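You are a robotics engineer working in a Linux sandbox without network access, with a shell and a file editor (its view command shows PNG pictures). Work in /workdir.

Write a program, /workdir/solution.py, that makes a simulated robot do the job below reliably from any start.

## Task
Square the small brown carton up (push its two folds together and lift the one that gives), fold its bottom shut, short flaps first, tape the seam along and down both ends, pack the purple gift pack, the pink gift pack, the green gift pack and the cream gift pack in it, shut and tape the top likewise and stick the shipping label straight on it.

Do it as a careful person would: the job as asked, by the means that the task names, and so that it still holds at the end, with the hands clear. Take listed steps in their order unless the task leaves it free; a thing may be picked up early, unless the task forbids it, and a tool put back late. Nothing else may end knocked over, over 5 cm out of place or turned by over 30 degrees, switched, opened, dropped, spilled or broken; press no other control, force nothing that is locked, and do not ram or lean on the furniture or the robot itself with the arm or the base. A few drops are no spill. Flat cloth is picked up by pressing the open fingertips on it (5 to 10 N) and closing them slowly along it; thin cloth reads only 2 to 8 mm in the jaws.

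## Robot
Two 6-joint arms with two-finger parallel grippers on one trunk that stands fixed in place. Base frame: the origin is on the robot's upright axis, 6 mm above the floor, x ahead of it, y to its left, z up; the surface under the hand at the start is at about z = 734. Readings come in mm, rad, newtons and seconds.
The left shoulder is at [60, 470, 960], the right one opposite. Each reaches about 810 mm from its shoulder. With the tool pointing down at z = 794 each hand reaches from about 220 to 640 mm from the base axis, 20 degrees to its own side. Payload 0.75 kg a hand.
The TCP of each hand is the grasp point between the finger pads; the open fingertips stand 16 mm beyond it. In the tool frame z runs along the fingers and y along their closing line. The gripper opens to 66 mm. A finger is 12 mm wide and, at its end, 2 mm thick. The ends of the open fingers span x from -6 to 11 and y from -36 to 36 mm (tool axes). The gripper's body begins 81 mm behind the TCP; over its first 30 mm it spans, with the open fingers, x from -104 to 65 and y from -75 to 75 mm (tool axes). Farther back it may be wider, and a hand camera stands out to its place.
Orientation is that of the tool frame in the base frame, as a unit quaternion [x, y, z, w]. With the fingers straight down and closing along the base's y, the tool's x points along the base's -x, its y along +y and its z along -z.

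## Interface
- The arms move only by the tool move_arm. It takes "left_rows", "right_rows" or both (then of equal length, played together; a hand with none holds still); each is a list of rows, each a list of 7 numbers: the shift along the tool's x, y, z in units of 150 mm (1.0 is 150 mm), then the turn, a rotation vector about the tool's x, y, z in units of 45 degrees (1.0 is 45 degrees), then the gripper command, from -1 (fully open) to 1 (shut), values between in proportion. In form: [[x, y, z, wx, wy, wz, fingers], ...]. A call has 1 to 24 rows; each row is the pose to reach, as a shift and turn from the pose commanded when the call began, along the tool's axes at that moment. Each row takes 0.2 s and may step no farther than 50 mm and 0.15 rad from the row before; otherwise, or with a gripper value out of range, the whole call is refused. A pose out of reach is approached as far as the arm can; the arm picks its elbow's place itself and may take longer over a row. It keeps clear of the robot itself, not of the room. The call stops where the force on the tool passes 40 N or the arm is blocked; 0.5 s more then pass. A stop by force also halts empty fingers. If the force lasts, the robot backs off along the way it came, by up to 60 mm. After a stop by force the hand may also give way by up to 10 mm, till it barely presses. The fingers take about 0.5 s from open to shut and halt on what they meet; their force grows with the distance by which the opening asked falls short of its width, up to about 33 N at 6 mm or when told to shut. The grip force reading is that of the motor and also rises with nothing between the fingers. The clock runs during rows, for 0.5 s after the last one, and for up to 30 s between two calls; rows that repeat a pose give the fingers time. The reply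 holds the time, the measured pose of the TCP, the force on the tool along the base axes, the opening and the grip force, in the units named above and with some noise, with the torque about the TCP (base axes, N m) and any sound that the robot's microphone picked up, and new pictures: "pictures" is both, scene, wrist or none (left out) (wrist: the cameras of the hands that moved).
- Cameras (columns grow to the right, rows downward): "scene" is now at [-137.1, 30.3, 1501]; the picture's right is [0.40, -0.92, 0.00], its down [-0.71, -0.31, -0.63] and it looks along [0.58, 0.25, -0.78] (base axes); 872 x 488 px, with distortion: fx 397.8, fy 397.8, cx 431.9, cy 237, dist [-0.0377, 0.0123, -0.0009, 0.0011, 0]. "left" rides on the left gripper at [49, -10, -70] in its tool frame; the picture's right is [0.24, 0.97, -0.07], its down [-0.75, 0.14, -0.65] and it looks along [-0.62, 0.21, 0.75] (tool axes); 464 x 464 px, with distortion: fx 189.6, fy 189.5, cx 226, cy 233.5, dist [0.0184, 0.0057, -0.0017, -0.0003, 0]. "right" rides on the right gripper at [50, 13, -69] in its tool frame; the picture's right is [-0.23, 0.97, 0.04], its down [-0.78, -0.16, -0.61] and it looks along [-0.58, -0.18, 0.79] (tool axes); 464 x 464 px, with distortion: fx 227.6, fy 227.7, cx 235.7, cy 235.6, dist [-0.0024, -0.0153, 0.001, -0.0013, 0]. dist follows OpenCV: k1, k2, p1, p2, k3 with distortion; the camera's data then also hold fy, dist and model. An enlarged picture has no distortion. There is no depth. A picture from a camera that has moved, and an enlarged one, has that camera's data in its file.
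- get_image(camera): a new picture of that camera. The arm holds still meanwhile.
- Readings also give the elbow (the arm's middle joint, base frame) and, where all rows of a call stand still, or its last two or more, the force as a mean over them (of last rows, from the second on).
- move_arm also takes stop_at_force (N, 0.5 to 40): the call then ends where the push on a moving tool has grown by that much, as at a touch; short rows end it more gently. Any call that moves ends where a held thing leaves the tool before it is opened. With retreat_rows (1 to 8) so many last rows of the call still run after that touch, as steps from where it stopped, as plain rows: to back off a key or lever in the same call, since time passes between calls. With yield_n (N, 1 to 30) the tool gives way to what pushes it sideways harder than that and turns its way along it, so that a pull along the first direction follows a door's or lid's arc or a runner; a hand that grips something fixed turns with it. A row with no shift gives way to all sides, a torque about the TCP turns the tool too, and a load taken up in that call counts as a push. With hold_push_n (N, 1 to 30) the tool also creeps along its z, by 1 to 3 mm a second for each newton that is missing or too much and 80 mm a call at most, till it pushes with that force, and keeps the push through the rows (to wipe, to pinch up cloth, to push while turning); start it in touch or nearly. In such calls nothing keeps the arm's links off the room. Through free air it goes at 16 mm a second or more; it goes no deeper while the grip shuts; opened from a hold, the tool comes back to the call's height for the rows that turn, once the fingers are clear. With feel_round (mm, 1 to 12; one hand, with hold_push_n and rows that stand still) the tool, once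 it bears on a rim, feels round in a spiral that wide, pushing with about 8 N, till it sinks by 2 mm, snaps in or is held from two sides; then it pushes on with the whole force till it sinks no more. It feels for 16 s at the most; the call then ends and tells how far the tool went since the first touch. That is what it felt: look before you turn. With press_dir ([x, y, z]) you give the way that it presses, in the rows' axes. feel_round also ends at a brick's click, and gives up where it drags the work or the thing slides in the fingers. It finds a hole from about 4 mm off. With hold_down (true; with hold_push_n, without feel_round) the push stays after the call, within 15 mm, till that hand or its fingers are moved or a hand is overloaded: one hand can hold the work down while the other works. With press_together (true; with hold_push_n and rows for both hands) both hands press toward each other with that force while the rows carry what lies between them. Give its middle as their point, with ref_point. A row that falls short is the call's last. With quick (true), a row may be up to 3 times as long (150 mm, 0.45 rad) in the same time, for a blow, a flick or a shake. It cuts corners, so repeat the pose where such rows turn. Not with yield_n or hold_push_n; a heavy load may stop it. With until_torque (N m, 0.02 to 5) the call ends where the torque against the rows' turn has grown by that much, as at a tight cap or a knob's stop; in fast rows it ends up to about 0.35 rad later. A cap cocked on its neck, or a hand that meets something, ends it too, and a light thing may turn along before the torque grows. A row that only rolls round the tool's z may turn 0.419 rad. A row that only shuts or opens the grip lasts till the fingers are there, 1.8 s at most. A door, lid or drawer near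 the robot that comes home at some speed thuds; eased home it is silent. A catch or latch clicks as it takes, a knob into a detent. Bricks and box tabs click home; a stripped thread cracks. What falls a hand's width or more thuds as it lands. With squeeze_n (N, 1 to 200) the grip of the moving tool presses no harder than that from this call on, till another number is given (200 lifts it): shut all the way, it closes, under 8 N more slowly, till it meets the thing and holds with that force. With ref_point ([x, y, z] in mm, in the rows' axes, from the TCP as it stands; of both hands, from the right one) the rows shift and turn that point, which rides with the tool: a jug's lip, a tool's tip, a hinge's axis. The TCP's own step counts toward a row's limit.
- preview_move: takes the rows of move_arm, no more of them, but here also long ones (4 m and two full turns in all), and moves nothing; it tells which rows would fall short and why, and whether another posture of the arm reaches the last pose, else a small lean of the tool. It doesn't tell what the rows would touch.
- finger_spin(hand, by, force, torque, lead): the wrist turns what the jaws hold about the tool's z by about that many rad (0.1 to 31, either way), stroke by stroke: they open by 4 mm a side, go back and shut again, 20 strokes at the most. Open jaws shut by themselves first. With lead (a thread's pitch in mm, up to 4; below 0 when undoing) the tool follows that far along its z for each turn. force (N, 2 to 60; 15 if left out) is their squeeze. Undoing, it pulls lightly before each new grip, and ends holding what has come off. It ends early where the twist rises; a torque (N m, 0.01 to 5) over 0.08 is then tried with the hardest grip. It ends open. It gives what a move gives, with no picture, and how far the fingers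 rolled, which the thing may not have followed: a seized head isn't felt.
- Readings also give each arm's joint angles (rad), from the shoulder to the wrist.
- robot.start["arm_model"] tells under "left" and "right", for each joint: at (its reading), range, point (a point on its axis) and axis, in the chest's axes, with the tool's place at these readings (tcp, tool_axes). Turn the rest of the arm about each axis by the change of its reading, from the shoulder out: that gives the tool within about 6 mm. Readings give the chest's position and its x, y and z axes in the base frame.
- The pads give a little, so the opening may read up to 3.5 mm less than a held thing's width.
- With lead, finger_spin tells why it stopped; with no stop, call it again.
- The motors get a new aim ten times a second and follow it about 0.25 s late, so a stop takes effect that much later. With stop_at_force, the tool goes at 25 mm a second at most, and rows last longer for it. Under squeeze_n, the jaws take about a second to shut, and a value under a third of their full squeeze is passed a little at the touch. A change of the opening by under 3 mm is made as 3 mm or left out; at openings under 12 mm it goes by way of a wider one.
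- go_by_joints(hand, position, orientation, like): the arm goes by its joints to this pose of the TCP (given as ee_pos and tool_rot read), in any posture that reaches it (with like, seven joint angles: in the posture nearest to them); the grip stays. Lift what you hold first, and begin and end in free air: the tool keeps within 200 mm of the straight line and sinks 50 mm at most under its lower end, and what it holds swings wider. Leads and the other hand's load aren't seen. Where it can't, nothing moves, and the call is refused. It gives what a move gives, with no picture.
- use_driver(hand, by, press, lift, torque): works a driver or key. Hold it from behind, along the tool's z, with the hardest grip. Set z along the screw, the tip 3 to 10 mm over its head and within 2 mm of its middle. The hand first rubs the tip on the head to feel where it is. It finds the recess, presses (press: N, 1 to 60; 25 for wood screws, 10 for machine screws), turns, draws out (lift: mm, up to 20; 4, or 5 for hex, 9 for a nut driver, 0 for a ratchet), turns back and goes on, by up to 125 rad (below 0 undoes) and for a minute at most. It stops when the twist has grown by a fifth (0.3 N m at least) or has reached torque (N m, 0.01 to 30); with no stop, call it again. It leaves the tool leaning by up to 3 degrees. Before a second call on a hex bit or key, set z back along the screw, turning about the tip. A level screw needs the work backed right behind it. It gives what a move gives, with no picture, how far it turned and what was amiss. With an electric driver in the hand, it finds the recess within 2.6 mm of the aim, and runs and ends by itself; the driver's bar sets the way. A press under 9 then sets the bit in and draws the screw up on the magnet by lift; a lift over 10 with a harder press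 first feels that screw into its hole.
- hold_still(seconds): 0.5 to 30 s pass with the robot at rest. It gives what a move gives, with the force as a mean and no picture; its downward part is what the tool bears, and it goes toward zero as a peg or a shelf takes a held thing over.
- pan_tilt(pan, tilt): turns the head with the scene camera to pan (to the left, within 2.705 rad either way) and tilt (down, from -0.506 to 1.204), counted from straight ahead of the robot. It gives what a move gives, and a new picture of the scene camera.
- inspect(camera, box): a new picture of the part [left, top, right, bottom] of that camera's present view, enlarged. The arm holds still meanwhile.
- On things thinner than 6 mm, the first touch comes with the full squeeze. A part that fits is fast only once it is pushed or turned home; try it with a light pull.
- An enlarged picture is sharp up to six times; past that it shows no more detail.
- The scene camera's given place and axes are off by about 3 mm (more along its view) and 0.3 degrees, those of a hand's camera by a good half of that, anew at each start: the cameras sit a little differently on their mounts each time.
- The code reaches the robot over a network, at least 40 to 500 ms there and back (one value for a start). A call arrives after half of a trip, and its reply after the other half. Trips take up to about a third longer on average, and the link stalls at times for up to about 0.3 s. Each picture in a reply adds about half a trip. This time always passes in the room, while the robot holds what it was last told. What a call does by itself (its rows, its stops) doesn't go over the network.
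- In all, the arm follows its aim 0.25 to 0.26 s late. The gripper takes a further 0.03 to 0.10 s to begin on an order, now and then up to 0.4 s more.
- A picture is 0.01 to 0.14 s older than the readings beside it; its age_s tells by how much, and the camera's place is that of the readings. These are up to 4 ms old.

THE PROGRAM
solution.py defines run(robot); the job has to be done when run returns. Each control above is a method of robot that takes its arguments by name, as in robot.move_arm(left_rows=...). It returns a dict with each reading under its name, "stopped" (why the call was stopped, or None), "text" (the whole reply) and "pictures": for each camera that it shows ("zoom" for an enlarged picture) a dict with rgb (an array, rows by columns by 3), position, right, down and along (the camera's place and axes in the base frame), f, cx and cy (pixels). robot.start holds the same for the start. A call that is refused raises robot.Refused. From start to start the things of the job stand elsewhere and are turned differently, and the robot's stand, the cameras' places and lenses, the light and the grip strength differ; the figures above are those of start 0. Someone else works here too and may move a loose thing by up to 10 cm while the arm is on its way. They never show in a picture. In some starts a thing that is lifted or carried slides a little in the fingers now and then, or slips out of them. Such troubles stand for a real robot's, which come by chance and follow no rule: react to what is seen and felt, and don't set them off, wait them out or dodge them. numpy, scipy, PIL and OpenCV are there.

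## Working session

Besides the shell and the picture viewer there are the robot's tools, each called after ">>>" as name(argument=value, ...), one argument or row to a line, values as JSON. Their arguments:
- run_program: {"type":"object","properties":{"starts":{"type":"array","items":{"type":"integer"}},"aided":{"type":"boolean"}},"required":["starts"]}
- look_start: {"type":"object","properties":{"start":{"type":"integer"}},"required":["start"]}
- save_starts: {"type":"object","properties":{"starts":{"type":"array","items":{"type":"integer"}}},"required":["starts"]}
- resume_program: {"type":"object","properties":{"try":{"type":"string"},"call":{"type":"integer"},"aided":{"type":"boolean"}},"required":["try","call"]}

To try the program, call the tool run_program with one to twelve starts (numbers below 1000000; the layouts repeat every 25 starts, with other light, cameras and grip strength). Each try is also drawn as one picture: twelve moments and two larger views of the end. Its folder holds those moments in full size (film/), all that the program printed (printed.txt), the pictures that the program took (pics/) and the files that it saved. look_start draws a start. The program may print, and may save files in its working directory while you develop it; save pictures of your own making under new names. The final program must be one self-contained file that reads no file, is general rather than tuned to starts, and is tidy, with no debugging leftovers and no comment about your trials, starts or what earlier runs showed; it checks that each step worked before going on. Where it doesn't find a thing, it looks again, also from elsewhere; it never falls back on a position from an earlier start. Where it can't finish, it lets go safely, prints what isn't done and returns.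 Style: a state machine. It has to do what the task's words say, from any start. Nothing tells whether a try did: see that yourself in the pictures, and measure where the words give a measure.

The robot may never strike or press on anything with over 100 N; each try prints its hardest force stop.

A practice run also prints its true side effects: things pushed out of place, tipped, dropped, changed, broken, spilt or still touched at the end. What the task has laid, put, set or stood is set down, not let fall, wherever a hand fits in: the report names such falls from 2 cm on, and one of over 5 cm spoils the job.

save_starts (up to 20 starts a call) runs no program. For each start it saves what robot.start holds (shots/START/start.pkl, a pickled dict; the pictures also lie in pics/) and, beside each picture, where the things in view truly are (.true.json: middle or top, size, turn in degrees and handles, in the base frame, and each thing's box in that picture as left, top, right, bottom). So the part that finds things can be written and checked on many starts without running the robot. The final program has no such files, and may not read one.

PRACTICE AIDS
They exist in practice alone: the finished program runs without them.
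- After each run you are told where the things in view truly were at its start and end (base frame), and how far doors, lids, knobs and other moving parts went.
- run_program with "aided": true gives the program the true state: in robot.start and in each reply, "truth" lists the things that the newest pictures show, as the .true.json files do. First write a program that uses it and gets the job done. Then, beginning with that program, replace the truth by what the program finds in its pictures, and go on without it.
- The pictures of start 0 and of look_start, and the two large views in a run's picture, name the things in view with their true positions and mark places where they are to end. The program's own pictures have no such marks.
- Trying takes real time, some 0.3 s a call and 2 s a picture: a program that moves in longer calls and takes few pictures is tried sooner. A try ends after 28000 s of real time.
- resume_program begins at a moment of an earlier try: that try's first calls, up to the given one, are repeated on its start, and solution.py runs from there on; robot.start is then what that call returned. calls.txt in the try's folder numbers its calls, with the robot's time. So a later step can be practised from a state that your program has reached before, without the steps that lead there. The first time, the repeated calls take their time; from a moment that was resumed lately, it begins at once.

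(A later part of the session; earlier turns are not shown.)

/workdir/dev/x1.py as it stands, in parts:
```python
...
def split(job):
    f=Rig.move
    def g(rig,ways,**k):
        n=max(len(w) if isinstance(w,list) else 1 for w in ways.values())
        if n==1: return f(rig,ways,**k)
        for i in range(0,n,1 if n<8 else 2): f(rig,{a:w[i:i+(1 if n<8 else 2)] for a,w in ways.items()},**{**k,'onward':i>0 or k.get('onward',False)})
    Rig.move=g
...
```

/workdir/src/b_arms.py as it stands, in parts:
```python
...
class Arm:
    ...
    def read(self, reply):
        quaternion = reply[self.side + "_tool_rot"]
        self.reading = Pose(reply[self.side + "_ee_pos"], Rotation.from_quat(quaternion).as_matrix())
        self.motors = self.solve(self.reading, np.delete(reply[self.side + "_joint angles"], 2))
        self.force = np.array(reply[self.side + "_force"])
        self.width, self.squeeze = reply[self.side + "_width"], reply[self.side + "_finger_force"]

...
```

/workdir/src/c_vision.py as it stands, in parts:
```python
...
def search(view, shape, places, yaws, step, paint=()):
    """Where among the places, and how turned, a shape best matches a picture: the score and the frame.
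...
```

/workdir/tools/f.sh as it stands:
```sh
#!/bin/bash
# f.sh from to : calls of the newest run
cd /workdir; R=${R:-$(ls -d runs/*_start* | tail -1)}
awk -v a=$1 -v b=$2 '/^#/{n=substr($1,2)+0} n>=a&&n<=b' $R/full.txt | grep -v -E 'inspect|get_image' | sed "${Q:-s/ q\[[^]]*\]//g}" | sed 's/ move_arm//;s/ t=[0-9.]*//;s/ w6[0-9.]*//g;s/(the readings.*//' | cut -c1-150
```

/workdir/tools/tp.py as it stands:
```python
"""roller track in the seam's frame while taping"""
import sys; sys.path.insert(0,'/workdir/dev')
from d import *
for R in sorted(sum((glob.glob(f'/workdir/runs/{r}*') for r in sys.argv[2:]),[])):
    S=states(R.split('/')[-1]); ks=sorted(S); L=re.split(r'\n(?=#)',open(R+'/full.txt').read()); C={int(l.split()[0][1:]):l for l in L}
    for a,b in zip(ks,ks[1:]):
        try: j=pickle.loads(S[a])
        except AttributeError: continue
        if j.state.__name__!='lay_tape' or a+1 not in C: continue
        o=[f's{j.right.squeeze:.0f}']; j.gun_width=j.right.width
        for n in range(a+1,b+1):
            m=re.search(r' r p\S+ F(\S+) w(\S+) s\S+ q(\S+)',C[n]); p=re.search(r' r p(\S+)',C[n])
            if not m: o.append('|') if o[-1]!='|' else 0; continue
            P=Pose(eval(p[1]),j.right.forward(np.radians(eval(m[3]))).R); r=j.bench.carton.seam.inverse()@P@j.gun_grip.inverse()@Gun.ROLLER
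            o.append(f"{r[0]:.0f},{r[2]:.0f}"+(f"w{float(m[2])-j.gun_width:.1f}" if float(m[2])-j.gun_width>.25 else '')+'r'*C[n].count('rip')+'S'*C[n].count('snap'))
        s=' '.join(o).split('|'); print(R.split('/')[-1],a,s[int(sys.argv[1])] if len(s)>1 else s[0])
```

```bash
cd /workdir && cat src/b_arms.py
```

```text
# ---------------------------------------------------------------- arms

class Trouble(Exception):
    """A step did not work."""


class Arm:
    """One arm: its kinematics, the zero errors and the lag of its joints, and its commanded pose."""

    UPPER, FORE, HAND, CROOK = 305.8, 300.0, 199.7, 0.1959
    LOW = vec(-3.05, -1.81, 0.22, -3.05, -1.83, -3.05)
    HIGH = vec(3.05, 1.22, 3.10, 3.05, 2.19, 3.05)
    LAG = vec(0.004, 0.001, 0.001, 0.004, 0.005, 0.004)
    SOFT = vec(0.0, 5.5, 3.0, 15.0, 10.0, 40.0) * 1e-6
    PARKED = vec(0, -0.45, 1.95, 0, 1.64, 0)
    BODY = [box((-35, 20), (-75, 75), (-105, -81)), box((20, 64), (-24, 24), (-105, -67)),
            box((-110, -35), (-22, 22), (-134, -92)), box((-30, 30), (-30, 30), (-228, -105))]
    BODY_POINTS = lattice(BODY)
    FINGER_EDGE = np.array([(13.7, 43.7, -4), (10.1, 33.6, 16), (0.3, 33.1, 16), (-16.3, 37.7, -30)])

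    def __init__(self, side, reply):
        self.side = side
        sign = -1.0 if side == "left" else 1.0
        self.signs = vec(sign, 1, 1, sign, 1, sign)
        self.shoulder = vec(60, -470 * sign, 960)
        self.zero = np.zeros(6)
        self.camera_offset = np.zeros(3)
        self.grip, self.load, self.held = OPEN, 0.0, []
        self.read(reply)
        self.command = self.goal = self.reading
        self.astray = False

    def read(self, reply):
        quaternion = reply[self.side + "_tool_rot"]
        self.reading = Pose(reply[self.side + "_ee_pos"], Rotation.from_quat(quaternion).as_matrix())
        self.motors = self.solve(self.reading, np.delete(reply[self.side + "_joint angles"], 2))
        self.force = np.array(reply[self.side + "_force"])
        self.width, self.squeeze = reply[self.side + "_width"], reply[self.side + "_finger_force"]

    @property
    def joints(self):
        return self.motors + self.zero

    @property
    def pose(self):
        return self.forward(self.joints)

    def chain(self, joints):
        """The frames of the upper arm, the forearm, the wrist and the tool."""
        q = joints * self.signs
        waist = from_rotvec(Z * q[0])
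        upper = Pose(self.shoulder, waist @ from_rotvec(Y * (q[1] + self.CROOK)))
        fore = Pose(upper @ (0, 0, self.UPPER), waist @ from_rotvec(Y * (q[1] + q[2])) @ from_rotvec(Z * q[3]))
        wrist = fore @ Pose((0, 0, self.FORE), from_rotvec(Y * q[4]))
        return upper, fore, wrist, wrist @ Pose((0, 0, self.HAND), from_rotvec(Z * q[5]))

    def forward(self, joints):
        return self.chain(joints)[-1]

    def finger_blocks(self):
        steps = (((-12, 18), 11, 14), ((-34, -12), 19, 34), ((-77, -34), 30, 54))
        inner = self.width / 2 + 1
        return moved(self.pose, [box((-x, x), (k * inner, k * (inner + y)), zs) for zs, x, y in steps for k in (1, -1)])

    def blocks(self):
        """Cuboids that hold the whole arm."""
        upper, fore, _, tool = self.chain(self.joints)
        half = self.width / 2
        hand = [box((-10, 18), (-half - 14, half + 14), (-8, 22)), box((-30, 30), (-half - 36, half + 36), (-81, -8))]
        hand += [solid * np.r_[1 + 6 / np.linalg.norm(solid[:, :3], axis=0), 1] for solid in self.BODY]
        return [*moved(upper, box((-55, 55), (-50, 50), (-130, 345))),
                *moved(fore, box((-42, 42), (-48, 48), (-40, 325))), *moved(tool, hand)]

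    def points(self, width):
        """Points of the hand and of what it holds, in the tool's frame."""
        rims = ((0, 2, 16), (10, 2, 16), (-8, 12, -5), (14, 12, -5), (-17, 22, -30), (20, 22, -30), (0, 36, -60))
        fingers = [(x, side * (width / 2 + y), z) for x, y, z in rims for side in (1, -1)]
        return np.concatenate([self.BODY_POINTS, fingers, *([lattice(self.held)] if self.held else [])])

    def droop(self, joints):
        """How far the joints sag under the arm's weight and its load, and how far friction holds them back."""
        upper, fore, wrist, tool = self.chain(joints)
        axes = np.array([Z, upper.R[:, 1], upper.R[:, 1], fore.R[:, 2], fore.R[:, 1], tool.R[:, 2]])
        origins = np.array([upper.p, upper.p, fore.p, wrist.p, wrist.p, wrist.p])

        def levers(point):
            return np.cross(axes, point - origins)[:, 2] * self.signs * self.SOFT

        own = (4.5 * levers(wrist.p) + 3.6 * levers(tool.p)) * vec(1, 1, 0.8, 0.2, 0.2, 0)
        held = self.load * levers(tool @ (-60, 0, 20))
        return 0.85 * own + held, self.LAG + 0.9 * np.abs(own) + 0.25 * np.abs(held)

    def postures(self, pose):
        """The joint angles for a pose, with the wrist bent either way."""
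        w = pose.p - self.HAND * pose.R[:, 2] - self.shoulder
        a, b = self.UPPER, self.FORE
        bend = math.acos(np.clip((w @ w - a * a - b * b) / (2 * a * b), -1, 1))
        lean = math.atan2(math.hypot(w[0], w[1]), w[2]) - math.atan2(b * math.sin(bend), a + b * math.cos(bend))
        base = [math.atan2(w[1], w[0]), lean - self.CROOK, bend + self.CROOK]
        M = (from_rotvec(Z * base[0]) @ from_rotvec(Y * (lean + bend))).T @ pose.R
        wrist = vec(math.atan2(M[1, 2], M[0, 2]), math.acos(np.clip(M[2, 2], -1, 1)), math.atan2(M[2, 1], -M[2, 0]))
        flipped = wrapped(vec(wrist[0] + math.pi, -wrist[1], wrist[2] + math.pi), 2 * math.pi)
        return [np.r_[base, q] * self.signs for q in (wrist, flipped)]

    def solve(self, pose, near):
        """The joint angles for a pose, in the posture nearest to `near`."""
        both = [near + wrapped(q - near, 2 * math.pi) for q in self.postures(pose)]
        return min(both, key=lambda q: np.abs(q - near).sum())

    def leeway(self, way, joints):
        """How far (rad) the joints stay from their ends, and the wrist from straight, on a way that begins so."""
        track = [joints]
        for pose in between({self: way}, 40.0, 0.15)[self]:
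            track.append(self.solve(pose, track[-1]))
        track = np.array(track) - self.zero
        jerk = np.abs(np.diff(track, axis=0)).max(initial=0.0)
        bend = track[:, 2].min() + self.zero[2] - self.LOW[2] - 0.08
        return min((track - self.LOW).min(), (self.HIGH - track).min(), np.abs(track[:, 4]).min() - 0.15, 1.0 - jerk, bend)

    def commands(self, poses, start=None):
        """Poses to command so that the lagging joints pass through the given ones."""
        q = self.solve(start or self.pose, self.joints)
        lead = self.solve(self.command, self.motors) + self.zero - q
        out = []
        for pose in poses:
            step = self.solve(pose, q) - q
            q = q + step
            sag, lag = self.droop(q)
            full = sag + np.sign(step) * lag
            lead = sag + (lead - sag) * np.exp(-np.abs(step).max() / 0.08)
            span = np.where((full - lead) * step > 0, 0.004, 0.05)
            lead = lead + (full - lead) * (1 - np.exp(-np.abs(step) / span))
            out.append(self.forward(q - self.zero + lead))
        return out

    def rows(self, commands, grips):
        back = self.command.inverse()
        steps = [back @ pose for pose in commands]
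        return [[*(s.p / 150).tolist(), *(rotvec(s.R) / (math.pi / 4)).tolist(), float(g)] for s, g in zip(steps, grips)]

    def halted(self, on_line, commands):
        """Work out what is commanded after a stop."""
        self.command = self.reading
        if on_line and len(commands) > 1:
            along = commands[-1].p - commands[-2].p
            part = (self.reading.p - commands[-1].p) @ along / max(along @ along, 1e-6)
            self.command = commands[-1].shifted(part * along)


def opening(width):
    """The gripper command for this many millimetres."""
    return 1 - width / 33


class Rig:
    """The robot's controls, in terms of poses in the base frame. `obstacles()` gives cuboids to keep clear of."""

    PLATFORM = box((-100, 178), (-800, 800), (780, 833))

    def __init__(self, robot, obstacles):
        self.robot, self.obstacles = robot, obstacles
        self.arms = self.left, self.right = Arm("left", robot.start), Arm("right", robot.start)
        self.heard = ""

    def call(self, name, **arguments):
        try:
            reply = getattr(self.robot, name)(**arguments)
        except self.robot.Refused as refusal:
            raise Trouble(f"the robot refused: {refusal}") from refusal
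        if "left_ee_pos" in reply:
            for arm in self.arms:
                arm.read(reply)
        self.heard += "".join(re.findall("heard:.*", reply["text"]))
        return reply

    def move(self, ways, mm=35.0, rad=0.12, grip=None, onward=False, **options):
        """Move arms through their lists of poses, in step. True if a stop that was asked for ended it.

        With `onward` a way begins at the last goal and not where the arm is, so a push is kept up."""
        ways = {arm: [arm.goal if onward else arm.pose, *(way if isinstance(way, list) else [way])] for arm, way in ways.items()}
        for arm, way in ways.items():
            arm.goal, arm.grip = way[-1], arm.grip if grip is None else grip
        return self.play({arm: arm.commands(track, ways[arm][0]) for arm, track in between(ways, mm, rad).items()}, **options)

    def play(self, commands, ease=None, **options):
        """Send commanded poses as rows, split so that no row and no call is too long. `ease` is the grip at the end."""
        tracks = between({arm: [arm.command, *poses] for arm, poses in commands.items()}, 45.0, 0.14)
        while any(tracks.values()):
            grips = {arm: np.linspace(arm.grip, arm.grip if ease is None else ease, len(track) + 1)[1:25]
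                     for arm, track in tracks.items()}
            rows = {arm.side + "_rows": arm.rows(track[:24], grips[arm]) for arm, track in tracks.items()}
            reply = self.call("move_arm", **rows, **options)
            why = reply["stopped"] or "".join(re.findall(".*out of reach.*", reply["text"]))
            done = int(next(iter(re.findall(r"row (\d+)", why)), 24))
            for arm in self.arms:
                sent = [arm.command, *tracks.get(arm, [])[:done]]
                arm.command, arm.grip = sent[-1], grips.get(arm, [arm.grip])[:done][-1]
                arm.astray |= f"{arm.side} hand out of reach" in reply["text"]
                if reply["stopped"]:
                    arm.halted("row's line" in why, sent)
            if "row's line" in why:
                return True
            if why and not ("left the tool" in why and not any(arm.held for arm in tracks)):
                raise Trouble(why.split(";")[0])
            tracks = {arm: track[done - bool(why):] for arm, track in tracks.items()}
        return False

    def settle(self, goals, within=1.5):
        """Correct what is left between the arms and their goals."""
        for _ in range(2):
            off = {arm: goal for arm, goal in goals.items() if arm.pose.gap(goal)[0] > within}
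            if off:
                self.move(off)

    def fingers(self, arms, grip, **options):
        for arm in arms:
            arm.grip = grip
        self.play({arm: [arm.command] * 3 for arm in arms}, **options)

    def touch(self, arm, by):
        """Go slowly until the tool meets something firm. True if it did."""
        return self.move({arm: arm.pose.shifted(by)}, mm=3.0, stop_at_force=10.0)

    def press(self, arm, newtons):
        """Lean down on what the hand touches."""
        for _ in range(5):
            missing = newtons - arm.force[2]
            if missing > 2:
                self.play({arm: [arm.command.shifted(-Z * min(8, missing / 2) * k / 3) for k in (1, 2, 3)]})

    def clearance(self, arm, poses, obstacles, width):
        """How far the hand stays from each obstacle on its way through the poses."""
        points = arm.points(width)
        return np.min([distances(pose @ points, obstacles) for pose in [poses[0], *between({arm: poses}, 30.0, 0.2)[arm]]], axis=0)

    def travel(self, arm, joints):
        """Go by the joints, on the shortest of a few routes that keeps clear of everything.

        Rows cannot steer a nearly straight wrist, so the arm swings across such stretches where it can."""
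        start = arm.joints
        obstacles = [*self.obstacles(), *(self.right if arm is self.left else self.left).blocks()]

        def drawn_back(q, part):
            return np.r_[q[:3] + part * (arm.PARKED[:3] - q[:3]), q[3:]]

        def room(route):
            return self.clearance(arm, [arm.forward(q) for q in route], obstacles, arm.width)

        wanted = np.minimum(np.minimum(room([start]), room([joints])) - 2, 30)
        routes = []
        for a, b in sorted(itertools.product((0, 0.3, 0.6, 1), repeat=2), key=sum):
            stops = [start, drawn_back(start, a), drawn_back(joints, b), joints]
            route = [q for p, r in zip(stops, stops[1:]) for q in np.linspace(p, r, math.ceil(np.abs(r - p).max() / 0.09) + 1)[1:]]
            routes.append(((room(route or [joints]) - wanted).min(), route))
            if routes[-1][0] >= 0:
                break
        for straight, leg in itertools.groupby(max(routes, key=lambda r: r[0])[1], lambda q: abs(q[4]) < 0.3):
            leg = list(leg)
            if straight:
                with contextlib.suppress(Trouble):
                    self.swing(arm, leg[-1])
                    continue
            self.play({arm: arm.commands([arm.forward(q) for q in leg])})
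        if arm.astray or np.abs(arm.joints - joints).max() > 0.5:
            self.swing(arm, joints)

    def swing(self, arm, joints):
        """Let the robot take the arm into this posture; after that the commanded pose is known for sure."""
        pose = arm.forward(joints - arm.zero)
        reply = self.call("go_by_joints", hand=arm.side, position=pose.p.tolist(),
                          orientation=Rotation.from_matrix(pose.R).as_quat().tolist(),
                          like=np.insert(joints - arm.zero, 2, 0.0).tolist())
        arm.command, arm.astray = arm.reading if reply["stopped"] else pose, False

    def begin(self, arm, *ways, ample=0.25):
        """Travel to the beginning of the way that suits the arm best, the earlier the better, and give that way.

        Leeway beyond `ample` counts for nothing."""
        options = [(way, q, arm.leeway(way, q), 0.003 * rank + 0.04 * ample * np.abs(q - arm.joints).sum())
                   for rank, way in enumerate(ways) for q in arm.postures(way[0])]
        options = [option for option in options if option[2] > 0]
        if not options:
            raise Trouble(f"the {arm.side} hand does not reach there")
        way, joints, _, _ = max(options, key=lambda option: min(option[2], ample) - option[3])
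        self.travel(arm, joints)
        return way

    def park(self, *arms):
        for arm in arms:
            if arm.astray or np.abs(arm.joints - arm.PARKED).max() > 0.1:
                self.travel(arm, arm.PARKED)
```

```bash
cd /workdir && for k in 0 1; do python3 tools/tp.py $k 115 | awk '!s[$1]++'; done; echo; for k in 0 1; do python3 tools/tp.py $k 106 | awk '!s[$1]++'; done; cat runs/112*/out.txt | cut -c1-170
```

```text
115_start25 217 s34 155,-60 118,-61w1.0 119,-16w1.0rr 95,-26w2.2 50,-26w2.2 
115_start26 195 s27 154,-59 98,-58w3.2 97,-22w3.2rr 90,-29w3.4 34,-14w4.0 
115_start27 290 s30 158,-62 111,-56w2.2 108,-16w2.2rr 101,-14w3.1r 33,-10w3.1rr 
115_start32 194 s24 157,-59 88,-58w4.0 86,-21w4.0rr 95,-31w3.4 32,-15w4.0rr 
115_start34 194 s22 157,-59 82,-54w4.7 80,-20w4.7rr 88,-24w3.7r 34,-16w4.2r 
115_start35 221 s27 158,-60 100,-56w2.8 95,-17w2.8rr 93,-26w3.1 33,-13w3.6r 
115_start36 246 s25 158,-61 90,-55w3.7 89,-18w3.7rr 94,-24w3.7r 31,-15w4.2rr 
115_start25 217  -15,-15w4.2 -11,-17w3.7 381,271S 259,24 233,-49 185,-153 180,-152 180,-151w18.0 181,-48w18.0 181,-49w43.0 178,33w43.0 385,306w43.0 404,284w43.0 -84,143w43.0
115_start26 195  -62,-13w4.0S -114,-14w3.8 -149,2w1.3 -94,26rr -87,8w0.7rS -87,-3w1.5r -83,-4w1.9 -79,-7w2.5 -152,30rr -107,61S -100,63
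115_start27 290  -60,-9w3.1rrrr -116,-13w2.9r -152,-6 -113,13w2.6rS -112,-26w2.9rr -105,-33w2.9 -107,-37w2.9S -163,28w2.9 -110,68w1.2 -102,69w1.2
115_start32 194  -60,-15w4.0rrrr -116,-15w3.4 -153,-7w0.3S -104,27w5.4r -103,-5w5.4r -93,-18w5.7S -146,41w4.0 -110,66w0.6 -103,67w0.6
115_start34 194  -63,-16w3.7rr -116,-17w3.2 -154,-13w0.8S -99,30w6.5r -99,-5w6.8r -87,-15w6.8 -88,-18w6.8S -142,41w5.0 -111,62w1.6 -103,65w1.6
115_start35 221  -62,-11w3.6S -118,-15w3.4r -150,2w1.0S -94,23rS -88,3w0.5r -87,-6w1.3 -83,-7w1.8r -79,-8w2.3 -156,25r -110,57S -104,60
115_start36 246  -62,-11w3.7r -117,-14w3.2r -155,-8w0.5S -104,27w5.5r -104,-10w5.8r -94,-19w5.8 -96,-22w5.8 -99,-24w5.8 -149,38w3.7 -106,65w0.7S -100,68w0.7

grip 33.1 21.8
  #473 [158,0,-60,82] me [155,0,-63] sl83 ax[0,0] true [151,12,-54] sl83 ax[3,-3] w21.8 F[1,1,-1]  c [1,-3,-3]
  #475 [120,0,-56,81,7] me [120,-5,-57] sl85 ax[-1,0] true [136,7,-50] sl79 ax[2,-3] w22.7 F[8,6,-8] r c [1,-3,-3]
  #477 [120,0,-10,66,7] me [111,-1,-6] sl71 ax[-1,0] true [127,12,6] sl65 ax[1,-4] w23.0 F[7,7,-6] rrr c [1,-3,-3]
  #480 [50,0,-11,45,8] me [33,5,-7] sl51 ax[0,-1] true [51,13,12] sl44 ax[4,-4] w23.0 F[1,7,-1] rrr c [1,-3,-3]
  #489 [-100,0,-7,39,7] me [-115,4,-9] sl45 ax[0,-1] true [-95,11,13] sl37 ax[4,-4] w23.0 F[2,-5,2] rrrrrr c [1,-3,-3]
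  #491 [-150,0,-4,32] me [-153,-2,-16] sl34 ax[0,0] true [-154,1,-12] sl35 ax[3,-2] w21.8 F[3,-5,-3] r c [1,-3,-3]
  #493 [-122,0,-13,35,-10] me [-119,1,-1] sl29 ax[1,0] true [-138,4,-17] sl38 ax[4,-2] w23.7 F[-8,7,-8] r c [1,-3,-3]
  #495 [-122,0,-54,35,-10] me [-119,1,-41] sl28 ax[1,0] true [-136,4,-57] sl37 ax[3,-3] w23.7 F[-3,-5,0] rrrS c [1,-3,-3]
  #497 [-122,0,-56,45,-7] me [-115,0,-49] sl40 ax[0,0] true [-138,4,-62] sl50 ax[2,-3] w24.0 F[-5,5,-9] S c [1,-3,-3]
  #499 [-178,0,10,48,-5] me [-169,-1,13] sl45 ax[0,0] true [-194,-1,2] sl54 ax[2,-2] w24.0 F[0,0,-9]  c [1,-3,-3]
  #502 [-100,-200,60,75] me [-101,-200,57] sl76 ax[0,0] true [-102,-199,55] sl78 ax[2,-2] w22.1 F[-1,7,-6]  c [1,-3,-3]
@471 lay_tape F18 1s
@502 put_gun_back F18 0s
   #512 swing
@509 check_gun_back F6 1s #514g0.77 #515S0.84[2,3,2]
@515 check_tape F9 1s #516C0.74 #516C0.53[90,90,28,65] #517C0.73 #517T========= #518C0.76 #518T=# #522T=#
@524 END ['stick the label on']Traceback (most recent call last):
  File "/workdir/tools/tp.py", line 10, in <module>
    o=[f's{j.right.squeeze:.0f}']; j.gun_width=j.right.width
           ^^^^^^^^^^^^^^^
AttributeError: 'Arm' object has no attribute 'squeeze'
Traceback (most recent call last):
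  File "/workdir/tools/tp.py", line 10, in <module>
    o=[f's{j.right.squeeze:.0f}']; j.gun_width=j.right.width
           ^^^^^^^^^^^^^^^
AttributeError: 'Arm' object has no attribute 'squeeze'
```

```bash
cd /workdir; R=runs/115_start36; grep '^@' $R/out.txt | sed -n 3,9p | cut -c1-200; R=$R tools/f.sh 86 93 | cut -c1-220; R=runs/115_start27; grep '^@' $R/out.txt | sed -n 3,10p | cut -c1-160;  R=$R tools/f.sh 108 131 | cut -c1-100
```

```text
@46 clear_packs F0 4s #47f0.46 #48S0.69[4,2,-1] #49p0.37 #51p0.37 #53p0.38 #55p0.36 #57g0.79 #58S0.85[3,3,0] #59l0.69 #60S0.84[2,2,0]
@60 place_carton F20 4s #64S0.66[4,2,-1] #72f0.36 #73S0.62[4,3,-1] #74p0.37 #76p0.37 #78p0.39 #80p0.36 #82g0.79 #83S0.85[3,3,0] #84l0.67 #85S0.84[2,2,0] #89S0.56[4,3,-1]
@95 clear_packs F0 4s #96f0.37 #97S0.60[4,2,-1] #98p0.37 #100p0.37 #102p0.38 #104p0.36 #106g0.79 #107S0.86[3,3,0] #108l0.67 #109S0.79[2,2,0]
@109 place_carton F10 4s #113S0.57[4,2,-1] #120f0.35 #121S0.61[4,2,-1] #122p0.37 #124p0.36 #126p0.38 #128p0.36 #130g0.79 #131S0.85[3,3,0] #132l0.67 #133S0.84[2,2,0]
@133 open_carton F25 0s #137S0.59[4,2,-1]
@162 check_opened F4 2s #165Ly0.65 th18[4,2,-1]
@165 stand_carton F7 0s
#86 L98 l p[282,470,1079] F[1,-1,-4] w0.0 s20 r p[282,-470,1075] F[5,1,2] w0.0 s18
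#87 L99 l p[315,190,835] F[2,0,2] w0.0 s20
#88 L99 r p[333,-141,829] F[-5,-5,1] w0.0 s18
#90 L101 l p[314,187,789] F[2,-1,2] w0.0 s19 r p[333,-140,785] F[1,0,2] w0.0 s18
#91 L102 l p[314,186,768] F[1,-4,1] w0.0 s20 r p[332,-138,772] F[-4,-4,0] w0.0 s0
   !! ['stopped in row 7 (right hand): the force on the tool passed its limit at 44 N 
#92 L56 r p[334,-148,847] F[-1,0,-4] w0.0 s0
#93 L57 r p[285,-470,1080] F[5,0,2] w0.0 s0
@42 clear_packs F0 4s #43f0.43 #44S0.64[1,2,-3] #45p0.30 #47p0.16 #49p0.34 #51p0.51 #53g0.76 #54S0.83[2,1,-1] #55l0.70 #56S0.84[1,2,-1]
@56 place_carton F13 8s #60S0.61[1,2,-3] #67f0.20 #68S0.14 #68f0.33 #69S0.60[1,2,-3] #70p0.29 #72p0.16 #74p0.34 #76p0.51 #78g0.77 #79S0.83[2,1,-1] #80l0.70 #81S
@105 open_carton F35 0s #109S0.53[2,3,-3]
@134 check_opened F0 1s #135Ly0.52 th3[1,3,-3]
@135 clear_packs F0 5s #136f0.19 #137S0.14 #137f0.30 #138S0.56[0,3,-3] #139p0.30 #141p0.16 #143p0.34 #145p0.50 #147g0.76 #148S0.83[2,1,-1] #149l0.70 #150S0.84[1
@150 place_carton F21 5s #154S0.51[0,3,-3] #161f0.20 #162S0.14 #162f0.30 #163S0.56[0,2,-3] #164p0.28 #166p0.16 #168p0.35 #170p0.51 #172g0.76 #173S0.83[2,1,-1] #
@175 open_carton F22 0s #179S0.54[0,2,-3]
@204 check_opened F5 2s #207Ly0.54 th18[0,2,-3]
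#108 L231 l p[360,237,795] F[2,0,2] w0.0 s24 r p[324,-212,802] F[1,1,3] w0.0 s24
#110 L233 l p[358,237,763] F[0,1,3] w0.0 s24 r p[324,-212,768] F[-1,-1,2] w0.0 s24
#111 L235 l p[359,238,745] F[-1,0,5] w0.0 s24
   !! ["stopped in row 9 (left hand): the force on the tool changed by as much as was asked; the com
#112 L235 r p[326,-211,743] F[-2,0,4] w0.0 s24
   !! ["stopped in row 12 (right hand): the force on the tool changed by as much as was asked; the c
#113 L239 l p[359,237,745] F[0,1,2] w0.0 s24
#114 L240 r p[328,-209,751] F[-2,-2,4] w0.0 s23
#115 L243 r p[328,-205,750] F[-3,-3,2] w0.0 s24
#116 L243 r p[328,-201,751] F[-2,-3,3] w0.0 s24
#117 L243 r p[329,-199,751] F[-2,-4,3] w0.0 s24
#118 L243 r p[328,-196,750] F[-3,-3,2] w0.0 s23
#119 L243 r p[328,-193,750] F[-4,-4,2] w0.0 s24
#120 L243 r p[329,-190,750] F[-2,-3,2] w0.0 s24
#121 L243 r p[329,-189,749] F[-4,-6,3] w0.0 s24
#122 L243 r p[330,-188,749] F[-4,-10,6] w0.0 s24
#123 L243 r p[331,-187,748] F[-4,-13,8] w0.0 s24
#124 L248 r p[326,-185,757] F[-1,-12,-4] w0.0 s24
#125 L252 r p[329,-184,765] F[-2,-17,-3] w0.0 s23
#126 L252 r p[335,-182,787] F[-3,-15,-3] w0.0 s24
#127 L252 r p[339,-178,806] F[-2,-23,-3] w0.0 s24
#128 L252 r p[342,-172,828] F[-2,-30,0] w0.0 s24
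#129 L252 r p[348,-165,848] F[-2,-35,3] w0.0 s24
#130 L258 r p[347,-165,845] F[-1,-1,-2] w0.0 s24
   !! ['stopped in row 4 (right hand): the force on the tool passed its limit at 41 N 
#131 L56 r p[347,-182,926] F[0,0,-3] w0.0 s24
```

```bash
cd /workdir && cat > tools/open.py <<'E'
"""opening: tip height over touch floor at contact, and forces on the arc"""
import sys,re,glob,numpy as np
for R in sorted(sum((glob.glob(f'/workdir/runs/{r}*') for r in sys.argv[1:]),[])):
    try: O=[l.split() for l in open(R+'/out.txt') if l[0]=='@']
    except FileNotFoundError: continue
    C={int(l.split()[0][1:]):l for l in re.split(r'\n(?=#)',open(R+'/full.txt').read()) if l}
    for a,b in zip(O,O[1:]):
        if a[1]!='open_carton': continue
        rows=[(eval(m[1]),eval(m[2]),'asked' in C[n]) for n in range(int(a[0][1:])+1,int(b[0][1:])+1) if n in C for m in [re.search(r'move_arm r p(\S+) F(\S+)',C[n])] if m]
        k=[i for i,r in enumerate(rows) if r[2]]
        if not k: continue
        z0=rows[k[0]][0][2]; r=rows[k[0]+1:]; j=next((i for i,x in enumerate(r) if -x[1][1]>=9),len(r)-1)
        print(R[14:],'Fz',rows[k[0]][1][2],'h',[x[0][2]-z0 for x in r[max(0,j-2):j+1]],'F',' '.join(f'{-x[1][1]}' for x in r[j:j+11]),' '.join(b[4:6])[:18])
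E
python3 tools/open.py 096 098 099 100 101 102 103 104 106 115
```

```text
096_start3 Fz 6 h [6, 6, 6] F 12 13 17 12 16 18 24 11 11 10 9 #114Ly0.58 th19[4,
096_start5 Fz 3 h [6, 6, 6] F 12 13 18 11 16 16 21 10 10 9 8 #115Ly0.61 th19[4,
096_start6 Fz 4 h [7, 5, 5] F 11 11 14 14 22 12 20 16 9 9 10 #111Ly0.67 th17[3,
096_start7 Fz 5 h [7, 7, 6] F 9 13 12 11 14 17 18 22 10 9 8 #112Ly0.60 th18[2,
096_start8 Fz 3 h [7, 7, 7] F 9 12 14 16 8 14 16 17 16 12 7 #114Ly0.68 th18[3,
098_start3 Fz 6 h [8, 7, 6] F 9 10 14 15 19 11 15 18 22 9 12 #115Ly0.56 th19[4,
098_start4 Fz 6 h [8, 6, 6] F 10 13 13 15 9 13 17 21 12 9 9 #112Ly0.60 th18[-1
098_start6 Fz 3 h [7, 5, 5] F 9 12 14 18 12 15 16 22 7 10 8 #110Ly0.66 th18[6,
098_start7 Fz 7 h [7, 6, 6] F 10 14 13 18 10 16 16 22 8 11 10 #113Ly0.59 th18[1,
099_start10 Fz 2 h [7, 6, 6] F 9 14 14 17 9 12 16 22 14 9 8 #117Ly0.61 th18[5,
099_start11 Fz 4 h [6, 6, 5] F 9 8 12 13 16 11 18 19 23 14 8 #166Ly0.69 th18[5,
099_start4 Fz 5 h [6, 5, 5] F 10 10 15 13 17 14 17 18 19 14 10 #195Ly0.61 th18[-2
099_start6 Fz 3 h [6, 6, 5] F 9 14 14 19 12 17 16 20 9 10 7 #126Ly0.67 th18[8,
099_start9 Fz 3 h [7, 7, 6] F 9 9 13 13 14 10 13 16 25 13 10 #111Ly0.63 th18[-1
102_start10 Fz 6 h [6, 6, 6] F 10 13 14 18 13 15 17 22 16 9 8 #141Ly0.63 th18[5,
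102_start11 Fz 6 h [6, 5, 5] F 11 12 14 14 22 13 23 16 8 9 9 #144Ly0.68 th18[5,
102_start4 Fz 4 h [7, 7, 6] F 9 12 11 15 14 19 13 20 14 9 9 #147Ly0.64 th17[-2
102_start6 Fz 5 h [6, 6, 6] F 11 12 17 11 18 16 22 10 9 9 8 #174Ly0.64 th18[7,
102_start9 Fz 2 h [6, 6, 6] F 11 13 15 9 13 14 23 16 10 9 9 #110Ly0.63 th18[0,
104_start0 Fz 4 h [6, 6, 5] F 11 12 16 14 20 18 21 16 9 9 8 #136Ly0.57 th18[5,
104_start1 Fz 5 h [7, 6, 6] F 11 14 13 16 15 18 17 23 10 10 9 #113Ly0.63 th19[1,
104_start10 Fz 6 h [6, 5, 5] F 11 13 14 17 13 14 20 20 17 8 8 #141Ly0.61 th18[5,
104_start11 Fz 6 h [7, 6, 6] F 10 13 13 16 14 21 11 22 16 9 8 #144Ly0.69 th17[5,
104_start4 Fz 4 h [7, 6, 6] F 13 10 15 15 20 8 19 17 8 8 9 #150Ly0.63 th17[-2
104_start6 Fz 2 h [7, 6, 6] F 10 13 16 21 12 19 16 14 16 8 7 #127Ly0.68 th14[7,
106_start27 Fz 4 h [6, 6, 5] F 9 12 11 17 17 14 18 28 0 #135Ly0.51 th9[0,2
106_start28 Fz 6 h [7, 6, 6] F 9 12 11 17 12 16 19 21 15 9 9 #115Ly0.66 th19[3,
106_start29 Fz 5 h [7, 6, 6] F 10 13 14 14 12 14 16 22 14 9 9 #147Ly0.69 th18[1,
106_start30 Fz 7 h [6, 5, 5] F 10 14 15 20 10 14 15 22 16 9 9 #117Ly0.56 th18[3,
106_start31 Fz 4 h [5, 5, 5] F 10 11 13 18 13 12 16 23 10 11 10 #130Ly0.59 th17[7,
106_start32 Fz 6 h [7, 6, 6] F 9 10 13 13 16 13 16 16 21 13 10 #111Ly0.61 th18[1,
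106_start33 Fz 3 h [6, 6, 6] F 10 15 17 17 13 20 13 14 19 12 8 #117Ly0.63 th18[5,
115_start25 Fz 4 h [6, 6, 6] F 10 14 13 16 16 23 12 26 10 12 9 #136Ly0.61 th18[5,
115_start26 Fz 6 h [7, 6, 6] F 11 12 16 13 17 19 20 12 9 9 9 #112Ly0.65 th18[0,
115_start27 Fz 4 h [7, 6, 6] F 10 13 12 17 15 23 30 35 1 0 0 #135Ly0.52 th3[1,3
115_start27 Fz 6 h [9, 8, 8] F 9 10 14 13 15 10 16 18 18 17 8 #207Ly0.54 th18[0,
115_start32 Fz 4 h [6, 6, 6] F 9 12 12 17 14 17 15 23 10 8 10 #111Ly0.61 th18[2,
115_start34 Fz 4 h [6, 6, 6] F 9 13 14 14 11 14 18 24 8 12 11 #112Ly0.67 th18[0,
115_start35 Fz 6 h [6, 7, 6] F 9 12 15 16 12 14 14 22 19 9 8 #140Ly0.62 th18[5,
115_start36 Fz 3 h [7, 5, 5] F 11 13 17 12 18 18 23 14 10 9 8 #165Ly0.65 th18[4,
```

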